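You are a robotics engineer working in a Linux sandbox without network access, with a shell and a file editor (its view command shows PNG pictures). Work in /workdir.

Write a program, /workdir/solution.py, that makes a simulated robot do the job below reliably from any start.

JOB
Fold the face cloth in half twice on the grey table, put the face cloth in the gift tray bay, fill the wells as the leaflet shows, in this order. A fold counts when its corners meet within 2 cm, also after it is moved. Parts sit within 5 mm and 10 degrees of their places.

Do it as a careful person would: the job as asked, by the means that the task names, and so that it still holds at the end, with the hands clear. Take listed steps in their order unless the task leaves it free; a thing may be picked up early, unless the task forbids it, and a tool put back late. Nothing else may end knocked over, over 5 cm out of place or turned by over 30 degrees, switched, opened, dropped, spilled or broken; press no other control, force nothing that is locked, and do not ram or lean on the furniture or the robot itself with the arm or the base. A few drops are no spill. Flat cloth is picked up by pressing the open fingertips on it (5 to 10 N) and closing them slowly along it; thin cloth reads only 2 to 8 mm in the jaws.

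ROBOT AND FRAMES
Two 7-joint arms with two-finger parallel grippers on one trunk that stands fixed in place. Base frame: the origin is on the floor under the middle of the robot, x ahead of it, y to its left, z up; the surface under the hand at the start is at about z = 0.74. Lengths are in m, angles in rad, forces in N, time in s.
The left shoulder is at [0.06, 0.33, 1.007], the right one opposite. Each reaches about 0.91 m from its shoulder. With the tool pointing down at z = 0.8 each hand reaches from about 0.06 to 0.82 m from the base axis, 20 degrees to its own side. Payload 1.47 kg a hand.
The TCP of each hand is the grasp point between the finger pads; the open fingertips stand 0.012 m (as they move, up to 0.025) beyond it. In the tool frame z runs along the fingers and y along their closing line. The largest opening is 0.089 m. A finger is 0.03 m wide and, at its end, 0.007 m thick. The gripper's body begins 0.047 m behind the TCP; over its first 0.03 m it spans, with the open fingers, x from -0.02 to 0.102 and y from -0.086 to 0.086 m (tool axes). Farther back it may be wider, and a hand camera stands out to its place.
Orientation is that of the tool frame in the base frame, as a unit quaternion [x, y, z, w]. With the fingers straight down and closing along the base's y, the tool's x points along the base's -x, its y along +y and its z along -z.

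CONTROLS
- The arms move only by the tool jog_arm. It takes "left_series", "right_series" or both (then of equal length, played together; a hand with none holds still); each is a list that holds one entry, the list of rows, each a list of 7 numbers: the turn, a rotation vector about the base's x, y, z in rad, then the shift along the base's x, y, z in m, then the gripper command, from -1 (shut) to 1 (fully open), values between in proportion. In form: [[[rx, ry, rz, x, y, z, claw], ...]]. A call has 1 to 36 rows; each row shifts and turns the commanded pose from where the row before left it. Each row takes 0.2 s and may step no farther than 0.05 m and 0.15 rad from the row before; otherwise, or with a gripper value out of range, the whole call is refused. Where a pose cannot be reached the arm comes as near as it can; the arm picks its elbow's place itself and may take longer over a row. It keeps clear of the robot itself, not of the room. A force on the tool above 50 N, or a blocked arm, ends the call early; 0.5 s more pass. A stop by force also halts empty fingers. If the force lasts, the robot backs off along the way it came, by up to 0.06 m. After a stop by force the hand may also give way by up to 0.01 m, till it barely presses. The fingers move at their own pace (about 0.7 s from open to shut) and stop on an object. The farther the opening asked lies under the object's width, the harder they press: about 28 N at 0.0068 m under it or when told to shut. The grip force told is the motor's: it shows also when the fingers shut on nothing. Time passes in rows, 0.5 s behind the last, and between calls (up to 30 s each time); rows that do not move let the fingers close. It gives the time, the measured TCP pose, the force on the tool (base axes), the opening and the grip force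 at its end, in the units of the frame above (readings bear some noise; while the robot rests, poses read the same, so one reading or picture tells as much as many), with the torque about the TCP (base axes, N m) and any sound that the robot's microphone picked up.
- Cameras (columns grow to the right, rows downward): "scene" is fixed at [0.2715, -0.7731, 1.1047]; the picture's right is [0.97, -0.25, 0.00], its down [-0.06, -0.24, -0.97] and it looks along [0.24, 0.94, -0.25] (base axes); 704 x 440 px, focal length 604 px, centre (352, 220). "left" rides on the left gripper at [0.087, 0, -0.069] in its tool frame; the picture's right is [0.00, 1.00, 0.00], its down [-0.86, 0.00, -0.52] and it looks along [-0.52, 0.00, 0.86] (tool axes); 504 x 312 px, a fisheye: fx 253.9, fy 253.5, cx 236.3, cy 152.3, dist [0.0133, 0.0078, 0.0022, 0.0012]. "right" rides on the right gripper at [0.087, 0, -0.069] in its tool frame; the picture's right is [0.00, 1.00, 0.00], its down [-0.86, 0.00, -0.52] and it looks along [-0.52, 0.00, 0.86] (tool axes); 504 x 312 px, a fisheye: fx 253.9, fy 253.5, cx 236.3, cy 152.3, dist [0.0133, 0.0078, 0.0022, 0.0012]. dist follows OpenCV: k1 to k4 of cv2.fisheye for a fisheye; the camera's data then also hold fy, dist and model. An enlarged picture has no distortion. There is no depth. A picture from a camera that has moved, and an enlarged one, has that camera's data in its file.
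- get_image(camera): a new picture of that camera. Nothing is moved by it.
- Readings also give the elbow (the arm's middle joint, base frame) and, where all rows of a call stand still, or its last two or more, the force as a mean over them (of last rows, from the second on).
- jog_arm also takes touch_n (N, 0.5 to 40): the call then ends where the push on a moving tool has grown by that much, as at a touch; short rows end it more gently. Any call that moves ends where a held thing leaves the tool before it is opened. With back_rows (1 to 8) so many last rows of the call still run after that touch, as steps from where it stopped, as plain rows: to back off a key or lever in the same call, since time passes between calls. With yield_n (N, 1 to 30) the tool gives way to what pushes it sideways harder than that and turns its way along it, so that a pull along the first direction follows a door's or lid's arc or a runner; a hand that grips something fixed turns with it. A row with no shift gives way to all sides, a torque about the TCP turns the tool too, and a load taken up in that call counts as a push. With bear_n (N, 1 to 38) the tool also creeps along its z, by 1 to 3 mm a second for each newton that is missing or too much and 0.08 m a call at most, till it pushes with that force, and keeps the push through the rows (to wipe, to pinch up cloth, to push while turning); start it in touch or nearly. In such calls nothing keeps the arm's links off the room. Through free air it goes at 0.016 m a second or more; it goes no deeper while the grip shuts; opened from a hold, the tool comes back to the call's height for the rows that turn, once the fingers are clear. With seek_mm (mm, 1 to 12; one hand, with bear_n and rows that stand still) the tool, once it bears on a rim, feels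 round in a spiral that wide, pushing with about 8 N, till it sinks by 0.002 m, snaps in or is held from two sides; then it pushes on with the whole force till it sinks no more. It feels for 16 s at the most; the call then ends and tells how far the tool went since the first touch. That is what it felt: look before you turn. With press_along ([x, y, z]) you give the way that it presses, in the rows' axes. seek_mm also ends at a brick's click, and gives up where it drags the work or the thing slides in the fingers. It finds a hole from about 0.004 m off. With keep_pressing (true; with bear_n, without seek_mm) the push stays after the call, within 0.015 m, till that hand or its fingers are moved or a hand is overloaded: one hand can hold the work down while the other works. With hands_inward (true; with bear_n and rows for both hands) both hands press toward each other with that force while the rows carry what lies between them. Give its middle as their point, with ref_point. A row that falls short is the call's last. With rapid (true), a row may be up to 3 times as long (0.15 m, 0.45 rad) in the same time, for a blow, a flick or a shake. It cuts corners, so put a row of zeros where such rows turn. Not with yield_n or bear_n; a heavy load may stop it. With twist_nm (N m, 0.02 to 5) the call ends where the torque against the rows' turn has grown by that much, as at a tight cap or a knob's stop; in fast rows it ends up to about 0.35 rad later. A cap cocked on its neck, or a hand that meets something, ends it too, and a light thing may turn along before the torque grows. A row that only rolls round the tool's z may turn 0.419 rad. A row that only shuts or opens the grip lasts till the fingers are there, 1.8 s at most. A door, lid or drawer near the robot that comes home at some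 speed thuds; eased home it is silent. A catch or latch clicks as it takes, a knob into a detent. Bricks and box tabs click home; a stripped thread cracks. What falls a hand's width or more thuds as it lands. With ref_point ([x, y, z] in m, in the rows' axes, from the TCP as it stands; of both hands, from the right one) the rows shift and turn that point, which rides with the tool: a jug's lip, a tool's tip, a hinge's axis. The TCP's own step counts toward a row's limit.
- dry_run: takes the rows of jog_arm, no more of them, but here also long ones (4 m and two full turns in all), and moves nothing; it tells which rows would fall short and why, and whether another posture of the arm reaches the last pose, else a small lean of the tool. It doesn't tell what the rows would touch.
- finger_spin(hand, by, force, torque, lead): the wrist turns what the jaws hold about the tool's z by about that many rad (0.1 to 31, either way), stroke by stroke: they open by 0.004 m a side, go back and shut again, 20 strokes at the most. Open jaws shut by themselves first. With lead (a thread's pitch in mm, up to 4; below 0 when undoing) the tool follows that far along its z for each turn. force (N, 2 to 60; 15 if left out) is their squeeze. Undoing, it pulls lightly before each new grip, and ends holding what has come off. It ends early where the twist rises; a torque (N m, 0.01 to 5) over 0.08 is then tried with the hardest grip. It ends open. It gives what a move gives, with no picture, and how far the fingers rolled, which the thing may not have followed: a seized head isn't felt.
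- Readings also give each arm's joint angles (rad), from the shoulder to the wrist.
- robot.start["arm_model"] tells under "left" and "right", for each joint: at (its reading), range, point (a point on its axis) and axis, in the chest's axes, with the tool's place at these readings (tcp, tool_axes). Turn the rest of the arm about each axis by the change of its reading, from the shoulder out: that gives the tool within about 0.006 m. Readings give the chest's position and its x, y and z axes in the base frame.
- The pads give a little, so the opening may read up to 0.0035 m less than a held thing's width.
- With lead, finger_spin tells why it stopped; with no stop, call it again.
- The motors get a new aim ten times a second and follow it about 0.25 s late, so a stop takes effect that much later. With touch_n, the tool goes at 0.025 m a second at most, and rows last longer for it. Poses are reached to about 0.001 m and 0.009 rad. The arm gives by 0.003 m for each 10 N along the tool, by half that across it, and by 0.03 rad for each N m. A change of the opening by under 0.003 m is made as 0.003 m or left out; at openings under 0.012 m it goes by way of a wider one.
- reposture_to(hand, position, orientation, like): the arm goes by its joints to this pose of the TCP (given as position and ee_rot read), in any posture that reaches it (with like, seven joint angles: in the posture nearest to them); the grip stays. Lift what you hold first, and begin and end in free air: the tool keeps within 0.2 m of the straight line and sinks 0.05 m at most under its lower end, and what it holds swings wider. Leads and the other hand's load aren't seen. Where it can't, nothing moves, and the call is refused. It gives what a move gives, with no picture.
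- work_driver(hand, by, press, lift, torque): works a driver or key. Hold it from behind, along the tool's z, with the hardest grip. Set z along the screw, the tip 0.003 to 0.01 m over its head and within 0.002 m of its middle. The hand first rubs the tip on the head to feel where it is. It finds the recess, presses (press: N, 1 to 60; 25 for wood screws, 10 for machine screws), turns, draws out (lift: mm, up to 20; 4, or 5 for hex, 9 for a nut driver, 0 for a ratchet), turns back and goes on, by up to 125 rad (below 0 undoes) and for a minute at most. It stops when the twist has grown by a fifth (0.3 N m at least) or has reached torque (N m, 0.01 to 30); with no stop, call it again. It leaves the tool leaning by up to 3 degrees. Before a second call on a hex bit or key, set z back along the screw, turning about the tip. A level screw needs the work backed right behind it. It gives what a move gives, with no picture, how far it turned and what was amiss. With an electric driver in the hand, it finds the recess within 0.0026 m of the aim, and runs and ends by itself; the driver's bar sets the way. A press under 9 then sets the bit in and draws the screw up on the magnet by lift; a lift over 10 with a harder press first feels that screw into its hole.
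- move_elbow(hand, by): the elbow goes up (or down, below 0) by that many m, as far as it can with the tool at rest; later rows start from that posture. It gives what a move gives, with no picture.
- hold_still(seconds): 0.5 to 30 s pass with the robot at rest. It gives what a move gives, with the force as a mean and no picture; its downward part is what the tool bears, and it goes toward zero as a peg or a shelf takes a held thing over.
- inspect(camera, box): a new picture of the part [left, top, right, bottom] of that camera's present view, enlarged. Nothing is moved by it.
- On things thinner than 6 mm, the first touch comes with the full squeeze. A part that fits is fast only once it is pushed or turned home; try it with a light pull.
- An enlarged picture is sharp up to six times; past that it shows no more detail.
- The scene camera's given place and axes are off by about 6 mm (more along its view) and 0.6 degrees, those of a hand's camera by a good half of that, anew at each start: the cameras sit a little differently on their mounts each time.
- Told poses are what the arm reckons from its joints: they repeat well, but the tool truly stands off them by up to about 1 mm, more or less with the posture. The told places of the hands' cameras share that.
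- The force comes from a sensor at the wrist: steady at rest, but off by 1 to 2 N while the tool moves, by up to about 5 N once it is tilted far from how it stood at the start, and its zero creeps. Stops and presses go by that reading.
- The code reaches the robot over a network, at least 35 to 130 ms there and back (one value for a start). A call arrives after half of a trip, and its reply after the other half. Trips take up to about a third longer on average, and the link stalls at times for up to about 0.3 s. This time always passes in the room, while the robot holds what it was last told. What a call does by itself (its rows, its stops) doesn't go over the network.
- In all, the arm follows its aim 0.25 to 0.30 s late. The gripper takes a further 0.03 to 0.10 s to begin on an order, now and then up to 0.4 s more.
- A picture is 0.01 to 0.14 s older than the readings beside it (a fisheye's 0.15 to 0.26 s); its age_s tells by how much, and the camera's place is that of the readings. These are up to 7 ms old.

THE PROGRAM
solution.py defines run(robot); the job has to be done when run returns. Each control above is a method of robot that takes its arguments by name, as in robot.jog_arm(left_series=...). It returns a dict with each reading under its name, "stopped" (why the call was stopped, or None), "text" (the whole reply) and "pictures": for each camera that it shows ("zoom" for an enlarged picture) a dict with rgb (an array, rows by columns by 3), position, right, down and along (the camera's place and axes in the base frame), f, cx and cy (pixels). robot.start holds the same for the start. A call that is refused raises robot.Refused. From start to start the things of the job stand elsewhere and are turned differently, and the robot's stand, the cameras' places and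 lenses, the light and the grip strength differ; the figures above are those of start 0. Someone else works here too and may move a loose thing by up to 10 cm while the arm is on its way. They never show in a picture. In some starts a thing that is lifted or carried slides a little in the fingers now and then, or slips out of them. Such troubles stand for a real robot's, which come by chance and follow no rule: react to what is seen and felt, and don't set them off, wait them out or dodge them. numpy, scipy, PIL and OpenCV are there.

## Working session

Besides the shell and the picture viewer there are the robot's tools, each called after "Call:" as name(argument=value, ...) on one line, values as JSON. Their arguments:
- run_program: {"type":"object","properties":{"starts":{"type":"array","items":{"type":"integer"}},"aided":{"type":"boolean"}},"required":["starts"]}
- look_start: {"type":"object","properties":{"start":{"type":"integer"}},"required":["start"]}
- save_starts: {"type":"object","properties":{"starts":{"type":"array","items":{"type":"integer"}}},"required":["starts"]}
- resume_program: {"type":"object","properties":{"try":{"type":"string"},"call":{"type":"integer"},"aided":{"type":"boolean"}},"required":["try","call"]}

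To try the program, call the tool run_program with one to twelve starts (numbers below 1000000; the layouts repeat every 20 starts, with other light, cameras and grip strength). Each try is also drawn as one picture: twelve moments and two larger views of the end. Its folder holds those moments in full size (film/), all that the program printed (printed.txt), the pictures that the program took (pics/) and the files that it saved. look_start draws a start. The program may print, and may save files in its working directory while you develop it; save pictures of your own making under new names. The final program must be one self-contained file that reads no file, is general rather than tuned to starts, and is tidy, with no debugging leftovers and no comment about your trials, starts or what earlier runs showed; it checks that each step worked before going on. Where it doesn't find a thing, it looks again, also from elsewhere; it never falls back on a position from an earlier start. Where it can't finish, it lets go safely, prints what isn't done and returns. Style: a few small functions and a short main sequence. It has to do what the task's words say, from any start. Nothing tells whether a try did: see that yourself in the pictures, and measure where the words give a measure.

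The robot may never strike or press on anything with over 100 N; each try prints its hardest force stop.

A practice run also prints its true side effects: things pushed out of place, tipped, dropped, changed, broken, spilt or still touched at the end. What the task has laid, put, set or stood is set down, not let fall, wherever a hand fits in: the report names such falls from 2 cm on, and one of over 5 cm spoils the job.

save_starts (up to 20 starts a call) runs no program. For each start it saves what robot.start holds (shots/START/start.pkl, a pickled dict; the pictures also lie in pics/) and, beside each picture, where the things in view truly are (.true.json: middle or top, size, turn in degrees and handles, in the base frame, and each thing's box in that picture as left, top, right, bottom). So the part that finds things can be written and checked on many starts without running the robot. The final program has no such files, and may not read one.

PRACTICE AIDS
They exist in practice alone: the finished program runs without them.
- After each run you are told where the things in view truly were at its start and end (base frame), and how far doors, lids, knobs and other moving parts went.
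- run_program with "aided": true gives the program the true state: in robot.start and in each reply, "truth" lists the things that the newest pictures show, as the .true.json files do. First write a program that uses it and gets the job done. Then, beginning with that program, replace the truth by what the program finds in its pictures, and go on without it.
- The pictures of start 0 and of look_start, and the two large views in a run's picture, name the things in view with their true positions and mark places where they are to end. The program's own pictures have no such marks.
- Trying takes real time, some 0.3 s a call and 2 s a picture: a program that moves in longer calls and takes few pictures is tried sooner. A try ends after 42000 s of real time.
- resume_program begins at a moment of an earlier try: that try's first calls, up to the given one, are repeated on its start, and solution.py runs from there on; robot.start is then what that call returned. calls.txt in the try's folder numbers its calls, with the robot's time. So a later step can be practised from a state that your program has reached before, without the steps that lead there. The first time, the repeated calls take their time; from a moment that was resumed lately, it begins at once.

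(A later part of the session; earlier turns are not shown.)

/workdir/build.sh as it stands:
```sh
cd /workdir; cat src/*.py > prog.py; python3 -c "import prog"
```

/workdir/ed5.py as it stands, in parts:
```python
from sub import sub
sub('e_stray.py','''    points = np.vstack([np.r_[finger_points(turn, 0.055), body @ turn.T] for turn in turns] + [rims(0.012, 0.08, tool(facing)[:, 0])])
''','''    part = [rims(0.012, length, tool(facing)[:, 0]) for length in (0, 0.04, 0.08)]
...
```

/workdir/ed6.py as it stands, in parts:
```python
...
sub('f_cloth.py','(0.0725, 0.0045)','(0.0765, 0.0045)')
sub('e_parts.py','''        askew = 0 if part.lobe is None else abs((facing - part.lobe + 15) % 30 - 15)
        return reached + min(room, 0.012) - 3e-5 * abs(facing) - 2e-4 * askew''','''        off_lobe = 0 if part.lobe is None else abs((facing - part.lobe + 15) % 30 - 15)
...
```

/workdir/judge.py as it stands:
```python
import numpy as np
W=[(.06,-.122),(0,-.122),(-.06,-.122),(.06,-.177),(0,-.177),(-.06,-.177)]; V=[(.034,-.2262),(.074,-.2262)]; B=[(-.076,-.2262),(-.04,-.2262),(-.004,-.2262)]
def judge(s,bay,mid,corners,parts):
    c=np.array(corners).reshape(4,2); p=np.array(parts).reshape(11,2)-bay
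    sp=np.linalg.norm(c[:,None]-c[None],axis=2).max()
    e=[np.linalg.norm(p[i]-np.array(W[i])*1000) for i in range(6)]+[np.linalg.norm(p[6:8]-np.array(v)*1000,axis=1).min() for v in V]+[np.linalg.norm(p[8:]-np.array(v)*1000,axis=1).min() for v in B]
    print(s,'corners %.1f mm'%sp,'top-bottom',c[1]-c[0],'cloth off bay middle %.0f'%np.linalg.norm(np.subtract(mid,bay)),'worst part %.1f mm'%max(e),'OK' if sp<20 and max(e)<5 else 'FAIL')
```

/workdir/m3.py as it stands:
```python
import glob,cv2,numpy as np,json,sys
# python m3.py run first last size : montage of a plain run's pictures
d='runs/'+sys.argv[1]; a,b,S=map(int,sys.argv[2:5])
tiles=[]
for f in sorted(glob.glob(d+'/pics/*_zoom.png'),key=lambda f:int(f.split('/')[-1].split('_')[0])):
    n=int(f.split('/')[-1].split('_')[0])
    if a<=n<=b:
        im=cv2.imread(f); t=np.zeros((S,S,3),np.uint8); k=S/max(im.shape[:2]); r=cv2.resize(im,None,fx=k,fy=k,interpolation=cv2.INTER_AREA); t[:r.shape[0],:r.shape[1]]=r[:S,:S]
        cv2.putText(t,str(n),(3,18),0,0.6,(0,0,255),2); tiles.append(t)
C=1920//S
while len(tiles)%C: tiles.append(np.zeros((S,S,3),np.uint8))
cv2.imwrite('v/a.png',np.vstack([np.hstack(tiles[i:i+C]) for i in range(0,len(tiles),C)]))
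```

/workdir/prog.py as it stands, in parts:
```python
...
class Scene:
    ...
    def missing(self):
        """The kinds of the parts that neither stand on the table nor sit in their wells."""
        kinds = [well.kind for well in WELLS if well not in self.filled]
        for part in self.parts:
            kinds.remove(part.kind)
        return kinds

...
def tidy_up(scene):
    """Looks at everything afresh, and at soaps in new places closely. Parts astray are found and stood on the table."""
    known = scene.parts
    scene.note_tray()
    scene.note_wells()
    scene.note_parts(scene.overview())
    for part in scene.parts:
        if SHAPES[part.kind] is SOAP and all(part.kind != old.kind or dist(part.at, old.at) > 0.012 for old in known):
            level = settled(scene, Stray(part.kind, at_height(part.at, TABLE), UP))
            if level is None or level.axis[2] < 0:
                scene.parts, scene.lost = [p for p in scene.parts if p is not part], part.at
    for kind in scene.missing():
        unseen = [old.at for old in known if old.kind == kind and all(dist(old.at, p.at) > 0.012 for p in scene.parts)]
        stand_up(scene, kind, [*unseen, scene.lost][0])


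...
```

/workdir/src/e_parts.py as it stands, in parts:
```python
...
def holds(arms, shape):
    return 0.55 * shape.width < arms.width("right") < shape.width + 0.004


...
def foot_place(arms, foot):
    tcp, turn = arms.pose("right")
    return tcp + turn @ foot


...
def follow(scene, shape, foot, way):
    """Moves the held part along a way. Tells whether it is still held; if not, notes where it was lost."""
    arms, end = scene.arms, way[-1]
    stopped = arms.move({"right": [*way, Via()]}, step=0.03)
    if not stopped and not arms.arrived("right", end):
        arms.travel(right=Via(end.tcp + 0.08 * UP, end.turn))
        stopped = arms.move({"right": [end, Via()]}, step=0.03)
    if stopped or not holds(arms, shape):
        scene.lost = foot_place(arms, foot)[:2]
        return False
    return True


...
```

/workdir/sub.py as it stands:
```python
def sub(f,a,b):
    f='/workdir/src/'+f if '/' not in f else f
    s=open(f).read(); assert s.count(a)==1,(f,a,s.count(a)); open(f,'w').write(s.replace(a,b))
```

```bash
cd /workdir && python - <<'E'
from sub import sub
sub('e_parts.py','''    if stopped or not holds(arms, shape):
        scene.lost = foot_place(arms, foot)[:2]
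''','''    if stopped or not holds(arms, shape):
        print("A carried part slipped out or met something.")
        scene.lost = foot_place(arms, foot)[:2]
''')
sub('e_stray.py','''    for kind in scene.missing():
        unseen =''','''    for kind in scene.missing():
        print(f"A part does not stand on the table ({kind}); looking for it.")
        unseen =''')
E
sh build.sh && cp prog.py solution.py && cp prog.py final_048.py
```

```text
(no output)
```

Call:
run_program(starts=[252,253,274,255,256,257,258,259,260,261,264,270])

```text
start 252: the program ran to its end; ended at 531 s after 369 calls; force stops 0; side effects: none; picture: runs/048_start252/film.png
truly, at the start (base frame, m): face cloth middle [0.56, 0.234, 0.76], its own corners [[0.576, 0.307, 0.743], [0.504, 0.244, 0.743], [0.536, 0.092, 0.743], [0.662, 0.294, 0.744]], 36% lying open; grey table top [0.709, 0.211, 0.74], turned -90.0 degrees; gift tray bay top [0.626, -0.01, 0.744], turned -90.0 degrees; yellow guest soap middle [0.473, 0.092, 0.752], turned 48.0 degrees; orange guest soap middle [0.435, -0.038, 0.752], turned 85.0 degrees; red guest soap middle [0.399, 0.079, 0.752], turned 90.0 degrees; purple guest soap middle [0.446, 0.02, 0.752], turned 174.0 degrees; blue guest soap middle [0.392, -0.149, 0.752], turned -87.0 degrees; green guest soap middle [0.478, -0.152, 0.752], turned 115.0 degrees; bath oil vial middle [0.363, -0.008, 0.774], turned 147.0 degrees; bath oil vial middle [0.445, -0.232, 0.774], turned -109.0 degrees; lip balm stick middle [0.351, 0.077, 0.772], turned -33.0 degrees; lip balm stick middle [0.378, -0.235, 0.772], turned -155.0 degrees; lip balm stick middle [0.362, -0.102, 0.772], turned 166.0 degrees; yellow soap strip middle [0.599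, -0.336, 0.747], turned -1.0 degrees; purple soap strip middle [0.599, -0.38, 0.747], turned 0.0 degrees
truly, at the end (base frame, m): face cloth middle [0.629, -0.006, 0.757], its own corners [[0.692, 0.055, 0.748], [0.691, 0.058, 0.767], [0.689, 0.07, 0.762], [0.684, 0.064, 0.754]], 27% lying open; grey table top [0.709, 0.211, 0.74], turned -90.0 degrees; gift tray bay top [0.626, -0.009, 0.744], turned -90.0 degrees; yellow guest soap middle [0.686, -0.131, 0.756], turned 59.0 degrees; orange guest soap middle [0.626, -0.131, 0.756], turned 153.0 degrees; red guest soap middle [0.567, -0.131, 0.756], turned 90.0 degrees; purple guest soap middle [0.686, -0.186, 0.756], turned 180.0 degrees; blue guest soap middle [0.628, -0.187, 0.756], turned -62.0 degrees; green guest soap middle [0.567, -0.186, 0.756], turned 151.0 degrees; bath oil vial middle [0.66, -0.236, 0.778], turned 147.0 degrees; bath oil vial middle [0.701, -0.235, 0.778], turned -108.0 degrees; lip balm stick middle [0.623, -0.235, 0.776], turned -33.0 degrees; lip balm stick middle [0.587, -0.236, 0.776], turned -154.0 degrees; lip balm stick middle [0.551, -0.237, 0.776], turned 166.0 degrees; green soap strip middle [0.599, -0.423, 0.747], turned 1.0 degrees; orange soap strip middle [0.599, -0.467, 0.747], turned -1.0 degrees

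start 253: the program ran to its end; ended at 519 s after 334 calls; force stops 0; side effects: none; picture: runs/048_start253/film.png
truly, at the start (base frame, m): face cloth middle [0.56, 0.284, 0.76], its own corners [[0.576, 0.357, 0.743], [0.504, 0.294, 0.743], [0.536, 0.143, 0.743], [0.662, 0.344, 0.744]], 36% lying open; grey table top [0.709, 0.261, 0.74], turned -90.0 degrees; gift tray bay top [0.626, 0.041, 0.744], turned -90.0 degrees; yellow guest soap middle [0.483, 0.075, 0.752], turned 84.0 degrees; orange guest soap middle [0.363, 0.208, 0.752], turned -110.0 degrees; red guest soap middle [0.48, 0.154, 0.752], turned -177.0 degrees; purple guest soap middle [0.471, -0.188, 0.752], turned 85.0 degrees; blue guest soap middle [0.372, -0.054, 0.752], turned 46.0 degrees; green guest soap middle [0.439, -0.129, 0.752], turned -6.0 degrees; bath oil vial middle [0.416, 0.051, 0.774], turned 6.0 degrees; bath oil vial middle [0.491, -0.106, 0.774], turned -74.0 degrees; lip balm stick middle [0.498, -0.02, 0.772], turned -96.0 degrees; lip balm stick middle [0.365, 0.124, 0.772], turned -110.0 degrees; lip balm stick middle [0.383, -0.128, 0.772], turned -68.0 degrees; yellow soap strip middle [0.599, -0.286, 0.747], turned -1.0 degrees; purple soap strip middle [0.599, -0.33, 0.747], turned 0.0 degrees
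truly, at the end (base frame, m): face cloth middle [0.628, 0.044, 0.757], its own corners [[0.69, 0.101, 0.747], [0.688, 0.11, 0.766], [0.691, 0.12, 0.761], [0.688, 0.111, 0.754]], 27% lying open; grey table top [0.709, 0.261, 0.74], turned -90.0 degrees; gift tray bay top [0.626, 0.041, 0.744], turned -90.0 degrees; yellow guest soap middle [0.687, -0.081, 0.756], turned 89.0 degrees; orange guest soap middle [0.627, -0.08, 0.756], turned -121.0 degrees; red guest soap middle [0.567, -0.081, 0.756], turned 178.0 degrees; purple guest soap middle [0.686, -0.136, 0.756], turned 90.0 degrees; blue guest soap middle [0.627, -0.136, 0.756], turned 91.0 degrees; green guest soap middle [0.568, -0.136, 0.756], turned 3.0 degrees; bath oil vial middle [0.66, -0.184, 0.778], turned 6.0 degrees; bath oil vial middle [0.701, -0.186, 0.778], turned -75.0 degrees; lip balm stick middle [0.622, -0.186, 0.776], turned -96.0 degrees; lip balm stick middle [0.55, -0.187, 0.776], turned -109.0 degrees; lip balm stick middle [0.586, -0.186, 0.776], turned -69.0 degrees; orange soap strip middle [0.599, -0.417, 0.747], turned -1.0 degrees; blue soap strip middle [0.599, -0.46, 0.747], turned 0.0 degrees

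start 274: the program ran to its end; ended at 781 s after 546 calls; force stops 0; side effects: none; picture: runs/048_start274/film.png
truly, at the start (base frame, m): face cloth middle [0.553, 0.189, 0.772], its own corners [[0.578, 0.255, 0.743], [0.504, 0.194, 0.743], [0.539, 0.093, 0.743], [0.658, 0.201, 0.747]], 25% lying open; grey table top [0.709, 0.161, 0.74], turned -90.0 degrees; gift tray bay top [0.626, -0.059, 0.744], turned -90.0 degrees; yellow guest soap middle [0.476, -0.069, 0.752], turned 111.0 degrees; orange guest soap middle [0.39, -0.091, 0.752], turned 90.0 degrees; red guest soap middle [0.445, 0.015, 0.752], turned -143.0 degrees; purple guest soap middle [0.483, -0.287, 0.752], turned 118.0 degrees; blue guest soap middle [0.391, -0.21, 0.752], turned -103.0 degrees; green guest soap middle [0.451, -0.157, 0.752], turned 92.0 degrees; bath oil vial middle [0.366, -0.035, 0.774], turned -174.0 degrees; bath oil vial middle [0.407, -0.265, 0.774], turned -51.0 degrees; lip balm stick middle [0.393, 0.009, 0.772], turned 87.0 degrees; lip balm stick middle [0.466, -0.233, 0.772], turned -18.0 degrees; gift tray middle [0.626, -0.137, 0.752], turned -90.0 degrees; yellow soap strip middle [0.599, -0.386, 0.747], turned -1.0 degrees; purple soap strip middle [0.599, -0.43, 0.747], turned 0.0 degrees
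truly, at the end (base frame, m): face cloth middle [0.626, -0.058, 0.757], its own corners [[0.688, 0.007, 0.747], [0.691, 0.001, 0.769], [0.685, 0.015, 0.763], [0.685, 0.012, 0.751]], 26% lying open; grey table top [0.709, 0.161, 0.74], turned -90.0 degrees; gift tray bay top [0.626, -0.059, 0.744], turned -90.0 degrees; yellow guest soap middle [0.687, -0.181, 0.756], turned 92.0 degrees; orange guest soap middle [0.625, -0.181, 0.756], turned 155.0 degrees; red guest soap middle [0.567, -0.181, 0.756], turned -178.0 degrees; purple guest soap middle [0.687, -0.236, 0.756], turned 88.0 degrees; blue guest soap middle [0.625, -0.237, 0.756], turned -63.0 degrees; green guest soap middle [0.566, -0.236, 0.756], turned 93.0 degrees; bath oil vial middle [0.659, -0.285, 0.778], turned 171.0 degrees; bath oil vial middle [0.7, -0.284, 0.778], turned -28.0 degrees; lip balm stick middle [0.551, -0.286, 0.776], turned 87.0 degrees; lip balm stick middle [0.622, -0.287, 0.776], turned 144.0 degrees; lip balm stick middle [0.586, -0.284, 0.776], turned -3.0 degrees; purple soap strip middle [0.599, -0.43, 0.747], turned 0.0 degrees; green soap strip middle [0.599, -0.473, 0.747], turned 1.0 degrees
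A part does not stand on the table (balm); looking for it.

start 255: the program ran to its end; ended at 479 s after 324 calls; force stops 0; side effects: none; picture: runs/048_start255/film.png
truly, at the start (base frame, m): face cloth middle [0.56, 0.284, 0.76], its own corners [[0.576, 0.357, 0.743], [0.504, 0.294, 0.743], [0.536, 0.143, 0.743], [0.662, 0.344, 0.744]], 36% lying open; grey table top [0.709, 0.261, 0.74], turned -90.0 degrees; gift tray bay top [0.626, 0.041, 0.744], turned -90.0 degrees; yellow guest soap middle [0.436, 0.114, 0.752], turned -92.0 degrees; orange guest soap middle [0.381, 0.009, 0.752], turned 97.0 degrees; red guest soap middle [0.373, 0.128, 0.752], turned -113.0 degrees; purple guest soap middle [0.439, -0.138, 0.752], turned -89.0 degrees; blue guest soap middle [0.476, -0.201, 0.752], turned -173.0 degrees; green guest soap middle [0.418, -0.078, 0.752], turned 107.0 degrees; bath oil vial middle [0.416, 0.06, 0.774], turned -106.0 degrees; bath oil vial middle [0.368, -0.139, 0.774], turned -1.0 degrees; lip balm stick middle [0.487, 0.057, 0.772], turned 60.0 degrees; lip balm stick middle [0.363, -0.044, 0.772], turned 47.0 degrees; lip balm stick middle [0.455, 0.016, 0.772], turned 103.0 degrees; yellow soap strip middle [0.599, -0.286, 0.747], turned -1.0 degrees; purple soap strip middle [0.599, -0.33, 0.747], turned 0.0 degrees
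truly, at the end (base frame, m): face cloth middle [0.628, 0.043, 0.756], its own corners [[0.691, 0.105, 0.748], [0.691, 0.102, 0.767], [0.691, 0.117, 0.763], [0.69, 0.111, 0.756]], 26% lying open; grey table top [0.709, 0.261, 0.74], turned -90.0 degrees; gift tray bay top [0.627, 0.041, 0.744], turned -90.0 degrees; yellow guest soap middle [0.687, -0.08, 0.756], turned -27.0 degrees; orange guest soap middle [0.628, -0.081, 0.756], turned 62.0 degrees; red guest soap middle [0.567, -0.081, 0.756], turned -88.0 degrees; purple guest soap middle [0.688, -0.136, 0.756], turned -90.0 degrees; blue guest soap middle [0.628, -0.136, 0.756], turned -178.0 degrees; green guest soap middle [0.566, -0.136, 0.756], turned 178.0 degrees; bath oil vial middle [0.662, -0.184, 0.778], turned -107.0 degrees; bath oil vial middle [0.701, -0.185, 0.778], turned -1.0 degrees; lip balm stick middle [0.588, -0.186, 0.776], turned 60.0 degrees; lip balm stick middle [0.552, -0.185, 0.776], turned 47.0 degrees; lip balm stick middle [0.624, -0.185, 0.776], turned 97.0 degrees; orange soap strip middle [0.599, -0.417, 0.747], turned -1.0 degrees; blue soap strip middle [0.599, -0.46, 0.747], turned 0.0 degrees

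start 256: the program ran to its end; ended at 496 s after 329 calls; force stops 0; side effects: none; picture: runs/048_start256/film.png
truly, at the start (base frame, m): face cloth middle [0.51, 0.334, 0.76], its own corners [[0.526, 0.407, 0.743], [0.454, 0.344, 0.743], [0.486, 0.193, 0.743], [0.612, 0.394, 0.744]], 36% lying open; grey table top [0.659, 0.311, 0.74], turned -90.0 degrees; gift tray bay top [0.576, 0.091, 0.744], turned -90.0 degrees; yellow guest soap middle [0.423, 0.162, 0.752], turned -26.0 degrees; orange guest soap middle [0.419, 0.073, 0.752], turned 154.0 degrees; red guest soap middle [0.346, 0.123, 0.752], turned 100.0 degrees; purple guest soap middle [0.43, -0.136, 0.752], turned 94.0 degrees; blue guest soap middle [0.327, -0.055, 0.752], turned -40.0 degrees; green guest soap middle [0.329, -0.128, 0.752], turned -83.0 degrees; bath oil vial middle [0.3, 0.176, 0.774], turned -123.0 degrees; bath oil vial middle [0.441, -0.059, 0.774], turned -50.0 degrees; lip balm stick middle [0.385, -0.019, 0.772], turned 168.0 degrees; lip balm stick middle [0.363, 0.037, 0.772], turned -24.0 degrees; lip balm stick middle [0.313, 0.002, 0.772], turned -119.0 degrees; yellow soap strip middle [0.549, -0.236, 0.747], turned -1.0 degrees; purple soap strip middle [0.549, -0.28, 0.747], turned 0.0 degrees
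truly, at the end (base frame, m): face cloth middle [0.576, 0.093, 0.757], its own corners [[0.639, 0.154, 0.747], [0.637, 0.152, 0.767], [0.64, 0.167, 0.762], [0.639, 0.159, 0.753]], 26% lying open; grey table top [0.659, 0.311, 0.74], turned -90.0 degrees; gift tray bay top [0.578, 0.092, 0.744], turned -90.0 degrees; yellow guest soap middle [0.639, -0.03, 0.756], turned -31.0 degrees; orange guest soap middle [0.578, -0.03, 0.756], turned 150.0 degrees; red guest soap middle [0.518, -0.031, 0.756], turned 120.0 degrees; purple guest soap middle [0.639, -0.086, 0.756], turned 62.0 degrees; blue guest soap middle [0.58, -0.086, 0.756], turned -120.0 degrees; green guest soap middle [0.52, -0.087, 0.756], turned -93.0 degrees; bath oil vial middle [0.612, -0.134, 0.778], turned -122.0 degrees; bath oil vial middle [0.652, -0.135, 0.778], turned -50.0 degrees; lip balm stick middle [0.575, -0.135, 0.776], turned 168.0 degrees; lip balm stick middle [0.539, -0.136, 0.776], turned -24.0 degrees; lip balm stick middle [0.503, -0.136, 0.776], turned -119.0 degrees; blue soap strip middle [0.549, -0.41, 0.747], turned 0.0 degrees; red soap strip middle [0.549, -0.454, 0.747], turned 1.0 degrees

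start 257: the program ran to its end; ended at 489 s after 335 calls; force stops 0; side effects: none; picture: runs/048_start257/film.png
truly, at the start (base frame, m): face cloth middle [0.56, 0.284, 0.76], its own corners [[0.576, 0.357, 0.743], [0.504, 0.294, 0.743], [0.536, 0.142, 0.743], [0.662, 0.344, 0.744]], 36% lying open; grey table top [0.709, 0.261, 0.74], turned -90.0 degrees; gift tray bay top [0.626, 0.04, 0.744], turned -90.0 degrees; yellow guest soap middle [0.457, 0.049, 0.752], turned -14.0 degrees; orange guest soap middle [0.399, -0.017, 0.752], turned 73.0 degrees; red guest soap middle [0.456, 0.125, 0.752], turned -89.0 degrees; purple guest soap middle [0.479, -0.158, 0.752], turned 81.0 degrees; blue guest soap middle [0.414, -0.154, 0.752], turned -7.0 degrees; green guest soap middle [0.462, -0.073, 0.752], turned 99.0 degrees; bath oil vial middle [0.36, 0.206, 0.774], turned 57.0 degrees; bath oil vial middle [0.461, -0.006, 0.774], turned -83.0 degrees; lip balm stick middle [0.347, 0.019, 0.772], turned -81.0 degrees; lip balm stick middle [0.387, -0.072, 0.772], turned -65.0 degrees; lip balm stick middle [0.401, 0.093, 0.772], turned 159.0 degrees; gift tray middle [0.626, -0.037, 0.752], turned -90.0 degrees; yellow soap strip middle [0.599, -0.286, 0.747], turned -1.0 degrees
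truly, at the end (base frame, m): face cloth middle [0.629, 0.043, 0.757], its own corners [[0.693, 0.101, 0.748], [0.69, 0.107, 0.767], [0.692, 0.118, 0.762], [0.688, 0.111, 0.754]], 27% lying open; grey table top [0.709, 0.261, 0.74], turned -90.0 degrees; gift tray bay top [0.627, 0.041, 0.744], turned -90.0 degrees; yellow guest soap middle [0.688, -0.08, 0.756], turned 30.0 degrees; orange guest soap middle [0.629, -0.08, 0.756], turned 119.0 degrees; red guest soap middle [0.567, -0.081, 0.756], turned -89.0 degrees; purple guest soap middle [0.687, -0.135, 0.756], turned 87.0 degrees; blue guest soap middle [0.628, -0.135, 0.756], turned -2.0 degrees; green guest soap middle [0.568, -0.136, 0.756], turned 59.0 degrees; bath oil vial middle [0.661, -0.184, 0.778], turned 15.0 degrees; bath oil vial middle [0.702, -0.185, 0.778], turned -84.0 degrees; lip balm stick middle [0.588, -0.185, 0.776], turned -81.0 degrees; lip balm stick middle [0.625, -0.186, 0.776], turned -66.0 degrees; lip balm stick middle [0.552, -0.186, 0.776], turned 159.0 degrees; orange soap strip middle [0.599, -0.417, 0.747], turned -1.0 degrees; blue soap strip middle [0.599, -0.46, 0.747], turned 0.0 degrees

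start 258: the program ran to its end; ended at 1905 s after 1117 calls; force stops 0; side effects: none; picture: runs/048_start258/film.png
truly, at the start (base frame, m): face cloth middle [0.56, 0.334, 0.76], its own corners [[0.576, 0.407, 0.743], [0.504, 0.344, 0.743], [0.536, 0.193, 0.743], [0.662, 0.394, 0.744]], 36% lying open; grey table top [0.709, 0.311, 0.74], turned -90.0 degrees; gift tray bay top [0.626, 0.091, 0.744], turned -90.0 degrees; yellow guest soap middle [0.472, 0.128, 0.752], turned -129.0 degrees; orange guest soap middle [0.379, 0.057, 0.752], turned -59.0 degrees; red guest soap middle [0.378, 0.182, 0.752], turned 89.0 degrees; purple guest soap middle [0.451, -0.14, 0.752], turned -117.0 degrees; blue guest soap middle [0.434, -0.07, 0.752], turned -180.0 degrees; green guest soap middle [0.447, -0.007, 0.752], turned -47.0 degrees; bath oil vial middle [0.405, 0.122, 0.774], turned -147.0 degrees; bath oil vial middle [0.375, -0.002, 0.774], turned 105.0 degrees; lip balm stick middle [0.359, -0.089, 0.772], turned -5.0 degrees; lip balm stick middle [0.468, 0.18, 0.772], turned 84.0 degrees; lip balm stick middle [0.381, -0.044, 0.772], turned 85.0 degrees; yellow soap strip middle [0.599, -0.236, 0.747], turned -1.0 degrees; purple soap strip middle [0.599, -0.28, 0.747], turned 0.0 degrees
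truly, at the end (base frame, m): face cloth middle [0.376, 0.414, 0.755], its own corners [[0.514, 0.485, 0.744], [0.379, 0.512, 0.744], [0.423, 0.275, 0.753], [0.354, 0.491, 0.762]], 34% lying open; grey table top [0.709, 0.311, 0.74], turned -90.0 degrees; gift tray bay top [0.627, 0.091, 0.744], turned -90.0 degrees; yellow guest soap middle [0.688, -0.03, 0.756], turned -150.0 degrees; orange guest soap middle [0.629, -0.031, 0.756], turned -118.0 degrees; red guest soap middle [0.568, -0.031, 0.756], turned 119.0 degrees; purple guest soap middle [0.688, -0.086, 0.756], turned -122.0 degrees; blue guest soap middle [0.628, -0.086, 0.756], turned -150.0 degrees; green guest soap middle [0.569, -0.086, 0.756], turned -92.0 degrees; bath oil vial middle [0.662, -0.134, 0.778], turned -151.0 degrees; bath oil vial middle [0.702, -0.135, 0.778], turned 159.0 degrees; lip balm stick middle [0.588, -0.135, 0.776], turned -5.0 degrees; lip balm stick middle [0.552, -0.135, 0.776], turned 85.0 degrees; lip balm stick middle [0.624, -0.136, 0.776], turned 65.0 degrees; blue soap strip middle [0.599, -0.41, 0.747], turned 0.0 degrees; red soap strip middle [0.599, -0.454, 0.747], turned 1.0 degrees
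cloth_into_bay: the face cloth would not fold
cloth_into_bay: the face cloth would not fold
Not done: the face cloth does not lie folded in the bay.

start 259: the program ran to its end; ended at 2241 s after 1794 calls; force stops 0; side effects: none; picture: runs/048_start259/film.png
truly, at the start (base frame, m): face cloth middle [0.56, 0.334, 0.76], its own corners [[0.576, 0.407, 0.743], [0.504, 0.344, 0.743], [0.536, 0.192, 0.743], [0.662, 0.394, 0.744]], 36% lying open; grey table top [0.709, 0.311, 0.74], turned -90.0 degrees; gift tray bay top [0.626, 0.09, 0.744], turned -90.0 degrees; yellow guest soap middle [0.464, 0.094, 0.752], turned 76.0 degrees; orange guest soap middle [0.403, 0.067, 0.752], turned 85.0 degrees; red guest soap middle [0.362, 0.191, 0.752], turned -151.0 degrees; purple guest soap middle [0.487, -0.084, 0.752], turned 104.0 degrees; blue guest soap middle [0.343, -0.005, 0.752], turned 61.0 degrees; green guest soap middle [0.427, -0.013, 0.752], turned 97.0 degrees; bath oil vial middle [0.379, 0.122, 0.774], turned 147.0 degrees; bath oil vial middle [0.364, -0.104, 0.774], turned 82.0 degrees; lip balm stick middle [0.451, 0.15, 0.772], turned -87.0 degrees; lip balm stick middle [0.476, 0.302, 0.772], turned -79.0 degrees; lip balm stick middle [0.458, 0.202, 0.772], turned -67.0 degrees; yellow soap strip middle [0.599, -0.236, 0.747], turned -1.0 degrees; purple soap strip middle [0.599, -0.28, 0.747], turned 0.0 degrees
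truly, at the end (base frame, m): face cloth middle [0.621, 0.117, 0.757], its own corners [[0.679, 0.181, 0.747], [0.674, 0.186, 0.767], [0.677, 0.197, 0.763], [0.675, 0.19, 0.756]], 27% lying open; grey table top [0.709, 0.311, 0.74], turned -90.0 degrees; gift tray bay top [0.623, 0.12, 0.744], turned -84.0 degrees; yellow guest soap middle [0.695, 0.004, 0.756], turned 127.0 degrees; orange guest soap middle [0.635, -0.002, 0.756], turned 158.0 degrees; red guest soap middle [0.576, -0.008, 0.756], turned -114.0 degrees; purple guest soap middle [0.701, -0.048, 0.756], turned 123.0 degrees; blue guest soap middle [0.641, -0.056, 0.756], turned 69.0 degrees; green guest soap middle [0.582, -0.063, 0.756], turned 68.0 degrees; bath oil vial middle [0.466, -0.175, 0.753], turned -91.0 degrees; bath oil vial middle [0.494, -0.126, 0.753], turned -91.0 degrees; lip balm stick middle [0.574, -0.112, 0.776], turned -112.0 degrees; lip balm stick middle [0.608, -0.108, 0.776], turned -72.0 degrees; lip balm stick middle [0.645, -0.104, 0.776], turned -60.0 degrees; blue soap strip middle [0.599, -0.41, 0.747], turned 0.0 degrees; red soap strip middle [0.599, -0.454, 0.747], turned 1.0 degrees
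A carried part slipped out or met something.
A part does not stand on the table (vial); looking for it.
A part does not stand on the table (vial); looking for it.
A part does not stand on the table (vial); looking for it.
A part does not stand on the table (balm); looking for it.
A part does not stand on the table (vial); looking for it.
A part does not stand on the table (vial); looking for it.
A part does not stand on the table (vial); looking for it.
A part does not stand on the table (vial); looking for it.
A part does not stand on the table (vial); looking for it.
A part does not stand on the table (vial); looking for it.
A part does not stand on the table (vial); looking for it.
A part does not stand on the table (balm); looking for it.
Not done: a well lacks its part (vial).
Not done: a well lacks its part (vial).

start 260: the program ran to its end; ended at 496 s after 345 calls; force stops 0; side effects: none; picture: runs/048_start260/film.png
truly, at the start (base frame, m): face cloth middle [0.56, 0.334, 0.76], its own corners [[0.576, 0.407, 0.743], [0.504, 0.344, 0.743], [0.536, 0.192, 0.743], [0.662, 0.394, 0.744]], 36% lying open; grey table top [0.709, 0.311, 0.74], turned -90.0 degrees; gift tray bay top [0.626, 0.09, 0.744], turned -90.0 degrees; yellow guest soap middle [0.447, 0.114, 0.752], turned 146.0 degrees; orange guest soap middle [0.39, 0.038, 0.752], turned 7.0 degrees; red guest soap middle [0.371, 0.165, 0.752], turned -145.0 degrees; purple guest soap middle [0.429, -0.128, 0.752], turned -21.0 degrees; blue guest soap middle [0.405, -0.046, 0.752], turned -168.0 degrees; green guest soap middle [0.49, -0.047, 0.752], turned 86.0 degrees; bath oil vial middle [0.432, 0.182, 0.774], turned 108.0 degrees; bath oil vial middle [0.367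, -0.132, 0.774], turned -144.0 degrees; lip balm stick middle [0.492, 0.181, 0.772], turned 75.0 degrees; lip balm stick middle [0.473, 0.042, 0.772], turned -123.0 degrees; lip balm stick middle [0.347, -0.022, 0.772], turned 83.0 degrees; yellow soap strip middle [0.599, -0.236, 0.747], turned -1.0 degrees; purple soap strip middle [0.599, -0.28, 0.747], turned 0.0 degrees
truly, at the end (base frame, m): face cloth middle [0.627, 0.094, 0.757], its own corners [[0.69, 0.158, 0.75], [0.688, 0.152, 0.768], [0.691, 0.166, 0.764], [0.686, 0.165, 0.756]], 26% lying open; grey table top [0.709, 0.311, 0.74], turned -90.0 degrees; gift tray bay top [0.628, 0.091, 0.744], turned -90.0 degrees; yellow guest soap middle [0.689, -0.031, 0.756], turned 91.0 degrees; orange guest soap middle [0.629, -0.031, 0.756], turned -58.0 degrees; red guest soap middle [0.568, -0.032, 0.756], turned -179.0 degrees; purple guest soap middle [0.689, -0.086, 0.756], turned -31.0 degrees; blue guest soap middle [0.628, -0.087, 0.756], turned -177.0 degrees; green guest soap middle [0.568, -0.087, 0.756], turned 85.0 degrees; bath oil vial middle [0.662, -0.134, 0.778], turned 107.0 degrees; bath oil vial middle [0.701, -0.134, 0.778], turned -145.0 degrees; lip balm stick middle [0.551, -0.135, 0.776], turned 75.0 degrees; lip balm stick middle [0.624, -0.137, 0.776], turned -123.0 degrees; lip balm stick middle [0.588, -0.135, 0.776], turned 83.0 degrees; blue soap strip middle [0.599, -0.41, 0.747], turned 0.0 degrees; red soap strip middle [0.599, -0.454, 0.747], turned 1.0 degrees

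start 261: the program ran to its end; ended at 507 s after 336 calls; force stops 0; side effects: none; picture: runs/048_start261/film.png
truly, at the start (base frame, m): face cloth middle [0.66, 0.234, 0.76], its own corners [[0.676, 0.307, 0.743], [0.604, 0.244, 0.743], [0.636, 0.093, 0.743], [0.762, 0.294, 0.744]], 36% lying open; grey table top [0.809, 0.211, 0.74], turned -90.0 degrees; gift tray bay top [0.726, -0.009, 0.744], turned -90.0 degrees; yellow guest soap middle [0.579, 0.034, 0.752], turned 156.0 degrees; orange guest soap middle [0.525, -0.276, 0.752], turned 79.0 degrees; red guest soap middle [0.568, 0.101, 0.752], turned -31.0 degrees; purple guest soap middle [0.497, 0.105, 0.752], turned -23.0 degrees; blue guest soap middle [0.516, -0.14, 0.752], turned 87.0 degrees; green guest soap middle [0.54, -0.044, 0.752], turned -143.0 degrees; bath oil vial middle [0.569, -0.222, 0.774], turned 165.0 degrees; bath oil vial middle [0.47, -0.245, 0.774], turned 148.0 degrees; lip balm stick middle [0.568, -0.128, 0.772], turned 81.0 degrees; lip balm stick middle [0.463, -0.183, 0.772], turned -126.0 degrees; lip balm stick middle [0.463, -0.071, 0.772], turned 82.0 degrees; teal t-shirt middle [0.862, 0.44, 0.775], its own corners (two of the hem, then the upper outer ends) [[0.781, 0.446, 0.742], [0.858, 0.461, 0.742], [0.878, 0.343, 0.741], [0.802, 0.514, 0.743]], the middle of its top edge [0.941, 0.385, 0.741], 17% lying open; yellow soap strip middle [0.699, -0.336, 0.747], turned -1.0 degrees
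truly, at the end (base frame, m): face cloth middle [0.729, -0.01, 0.757], its own corners [[0.792, 0.051, 0.749], [0.79, 0.055, 0.767], [0.789, 0.067, 0.761], [0.783, 0.06, 0.754]], 26% lying open; grey table top [0.809, 0.211, 0.74], turned -90.0 degrees; gift tray bay top [0.727, -0.009, 0.744], turned -90.0 degrees; yellow guest soap middle [0.788, -0.131, 0.756], turned 151.0 degrees; orange guest soap middle [0.728, -0.131, 0.756], turned 59.0 degrees; red guest soap middle [0.668, -0.132, 0.756], turned 29.0 degrees; purple guest soap middle [0.788, -0.187, 0.756], turned -28.0 degrees; blue guest soap middle [0.729, -0.186, 0.756], turned 92.0 degrees; green guest soap middle [0.667, -0.187, 0.756], turned -150.0 degrees; bath oil vial middle [0.802, -0.235, 0.778], turned 165.0 degrees; bath oil vial middle [0.762, -0.235, 0.778], turned 147.0 degrees; lip balm stick middle [0.723, -0.236, 0.776], turned 81.0 degrees; lip balm stick middle [0.689, -0.235, 0.776], turned -125.0 degrees; lip balm stick middle [0.651, -0.237, 0.776], turned 82.0 degrees; green soap strip middle [0.699, -0.423, 0.747], turned 1.0 degrees; orange soap strip middle [0.699, -0.466, 0.747], turned -1.0 degrees

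start 264: the program ran to its end; ended at 546 s after 343 calls; force stops 0; side effects: none; picture: runs/048_start264/film.png
truly, at the start (base frame, m): face cloth middle [0.51, 0.184, 0.76], its own corners [[0.526, 0.257, 0.743], [0.454, 0.194, 0.743], [0.486, 0.043, 0.743], [0.612, 0.244, 0.744]], 36% lying open; grey table top [0.659, 0.161, 0.74], turned -90.0 degrees; gift tray bay top [0.576, -0.059, 0.744], turned -90.0 degrees; yellow guest soap middle [0.304, 0.12, 0.752], turned 173.0 degrees; orange guest soap middle [0.34, -0.091, 0.752], turned 80.0 degrees; red guest soap middle [0.394, -0.003, 0.752], turned 126.0 degrees; purple guest soap middle [0.425, -0.269, 0.752], turned 109.0 degrees; blue guest soap middle [0.35, -0.251, 0.752], turned -59.0 degrees; green guest soap middle [0.406, -0.13, 0.752], turned -99.0 degrees; bath oil vial middle [0.4, -0.071, 0.774], turned -99.0 degrees; bath oil vial middle [0.326, -0.311, 0.774], turned 28.0 degrees; lip balm stick middle [0.397, -0.183, 0.772], turned 25.0 degrees; lip balm stick middle [0.355, -0.148, 0.772], turned -122.0 degrees; lip balm stick middle [0.45, -0.201, 0.772], turned -94.0 degrees; gift tray middle [0.576, -0.137, 0.752], turned -90.0 degrees; yellow soap strip middle [0.549, -0.386, 0.747], turned -1.0 degrees
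truly, at the end (base frame, m): face cloth middle [0.575, -0.056, 0.756], its own corners [[0.639, 0.008, 0.748], [0.634, 0.004, 0.767], [0.636, 0.018, 0.764], [0.635, 0.015, 0.757]], 26% lying open; grey table top [0.659, 0.161, 0.74], turned -90.0 degrees; gift tray bay top [0.576, -0.059, 0.744], turned -90.0 degrees; yellow guest soap middle [0.637, -0.182, 0.756], turned 177.0 degrees; orange guest soap middle [0.577, -0.181, 0.756], turned 30.0 degrees; red guest soap middle [0.515, -0.182, 0.756], turned -178.0 degrees; purple guest soap middle [0.637, -0.236, 0.756], turned 89.0 degrees; blue guest soap middle [0.577, -0.237, 0.756], turned -88.0 degrees; green guest soap middle [0.517, -0.237, 0.756], turned -152.0 degrees; bath oil vial middle [0.611, -0.285, 0.778], turned -99.0 degrees; bath oil vial middle [0.65, -0.285, 0.778], turned 27.0 degrees; lip balm stick middle [0.536, -0.286, 0.776], turned 26.0 degrees; lip balm stick middle [0.5, -0.287, 0.776], turned -121.0 degrees; lip balm stick middle [0.573, -0.286, 0.776], turned -94.0 degrees; purple soap strip middle [0.549, -0.43, 0.747], turned 0.0 degrees; yellow soap strip middle [0.549, -0.386, 0.747], turned -1.0 degrees

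start 270: the program ran to its end; ended at 574 s after 382 calls; force stops 0; side effects: none; picture: runs/048_start270/film.png
truly, at the start (base frame, m): face cloth middle [0.51, 0.234, 0.76], its own corners [[0.526, 0.307, 0.743], [0.454, 0.244, 0.743], [0.486, 0.093, 0.743], [0.612, 0.294, 0.744]], 36% lying open; grey table top [0.659, 0.211, 0.74], turned -90.0 degrees; gift tray bay top [0.576, -0.009, 0.744], turned -90.0 degrees; yellow guest soap middle [0.422, 0.025, 0.752], turned 76.0 degrees; orange guest soap middle [0.343, 0.006, 0.752], turned -145.0 degrees; red guest soap middle [0.357, 0.084, 0.752], turned 97.0 degrees; purple guest soap middle [0.422, -0.217, 0.752], turned -167.0 degrees; blue guest soap middle [0.359, -0.186, 0.752], turned 91.0 degrees; green guest soap middle [0.365, -0.107, 0.752], turned 85.0 degrees; bath oil vial middle [0.442, 0.105, 0.774], turned 73.0 degrees; bath oil vial middle [0.405, -0.052, 0.774], turned -52.0 degrees; lip balm stick middle [0.307, 0.151, 0.772], turned 24.0 degrees; lip balm stick middle [0.305, -0.262, 0.772], turned 177.0 degrees; lip balm stick middle [0.303, -0.137, 0.772], turned -89.0 degrees; gift tray middle [0.576, -0.087, 0.752], turned -90.0 degrees; yellow soap strip middle [0.549, -0.336, 0.747], turned -1.0 degrees
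truly, at the end (base frame, m): face cloth middle [0.574, -0.001, 0.756], its own corners [[0.635, 0.069, 0.749], [0.635, 0.055, 0.767], [0.637, 0.069, 0.764], [0.631, 0.075, 0.76]], 26% lying open; grey table top [0.659, 0.211, 0.74], turned -90.0 degrees; gift tray bay top [0.577, -0.009, 0.744], turned -90.0 degrees; yellow guest soap middle [0.637, -0.131, 0.756], turned 89.0 degrees; orange guest soap middle [0.578, -0.132, 0.756], turned 120.0 degrees; red guest soap middle [0.518, -0.132, 0.756], turned 92.0 degrees; purple guest soap middle [0.637, -0.186, 0.756], turned -152.0 degrees; blue guest soap middle [0.577, -0.187, 0.756], turned 91.0 degrees; green guest soap middle [0.518, -0.187, 0.756], turned 83.0 degrees; bath oil vial middle [0.61, -0.234, 0.778], turned 78.0 degrees; bath oil vial middle [0.652, -0.236, 0.778], turned -52.0 degrees; lip balm stick middle [0.574, -0.236, 0.776], turned 25.0 degrees; lip balm stick middle [0.537, -0.235, 0.776], turned 177.0 degrees; lip balm stick middle [0.502, -0.236, 0.776], turned -89.0 degrees; green soap strip middle [0.549, -0.423, 0.747], turned 1.0 degrees; orange soap strip middle [0.549, -0.467, 0.747], turned -1.0 degrees
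```

```bash
cd /workdir && cat > j048.py <<'E'
from judge import judge
judge(252,(626,-9),(629,-6),[692,55,691,58,689,70,684,64],[686,-131,626,-131,567,-131,686,-186,628,-187,567,-186,660,-236,701,-235,623,-235,587,-236,551,-237])
judge(253,(626,41),(628,44),[690,101,688,110,691,120,688,111],[687,-81,627,-80,567,-81,686,-136,627,-136,568,-136,660,-184,701,-186,622,-186,550,-187,586,-186])
judge(274,(626,-59),(626,-58),[688,7,691,1,685,15,685,12],[687,-181,625,-181,567,-181,687,-236,625,-237,566,-236,659,-285,700,-284,551,-286,622,-287,586,-284])
judge(255,(627,41),(628,43),[691,105,691,102,691,117,690,111],[687,-80,628,-81,567,-81,688,-136,628,-136,566,-136,662,-184,701,-185,588,-186,552,-185,624,-185])
judge(256,(578,92),(576,93),[639,154,637,152,640,167,639,159],[639,-30,578,-30,518,-31,639,-86,580,-86,520,-87,612,-134,652,-135,575,-135,539,-136,503,-136])
judge(257,(627,41),(629,43),[693,101,690,107,692,118,688,111],[688,-80,629,-80,567,-81,687,-135,628,-135,568,-136,661,-184,702,-185,588,-185,625,-186,552,-186])
judge(260,(628,91),(627,94),[690,158,688,152,691,166,686,165],[689,-31,629,-31,568,-32,689,-86,628,-87,568,-87,662,-134,701,-134,551,-135,624,-137,588,-135])
judge(261,(727,-9),(729,-10),[792,51,790,55,789,67,783,60],[788,-131,728,-131,668,-132,788,-187,729,-186,667,-187,802,-235,762,-235,723,-236,689,-235,651,-237])
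judge(264,(576,-59),(575,-56),[639,8,634,4,636,18,635,15],[637,-182,577,-181,515,-182,637,-236,577,-237,517,-237,611,-285,650,-285,536,-286,500,-287,573,-286])
judge(270,(577,-9),(574,-1),[635,69,635,55,637,69,631,75],[637,-131,578,-132,518,-132,637,-186,577,-187,518,-187,610,-234,652,-236,574,-236,537,-235,502,-236])
E
python j048.py; python m3.py 048_start258 50 420 192
```

```text
252 corners 15.3 mm top-bottom [-1  3] cloth off bay middle 4 worst part 2.2 mm OK
253 corners 19.0 mm top-bottom [-2  9] cloth off bay middle 4 worst part 2.0 mm OK
274 corners 15.2 mm top-bottom [ 3 -6] cloth off bay middle 1 worst part 1.8 mm OK
255 corners 15.0 mm top-bottom [ 0 -3] cloth off bay middle 2 worst part 1.6 mm OK
256 corners 15.3 mm top-bottom [-2 -2] cloth off bay middle 2 worst part 2.8 mm OK
257 corners 17.0 mm top-bottom [-3  6] cloth off bay middle 3 worst part 2.2 mm OK
260 corners 14.3 mm top-bottom [-2 -6] cloth off bay middle 3 worst part 1.8 mm OK
261 corners 16.3 mm top-bottom [-2  4] cloth off bay middle 2 worst part 2.0 mm OK
264 corners 14.1 mm top-bottom [-5 -4] cloth off bay middle 3 worst part 1.8 mm OK
270 corners 20.4 mm top-bottom [  0 -14] cloth off bay middle 9 worst part 1.6 mm FAIL
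```

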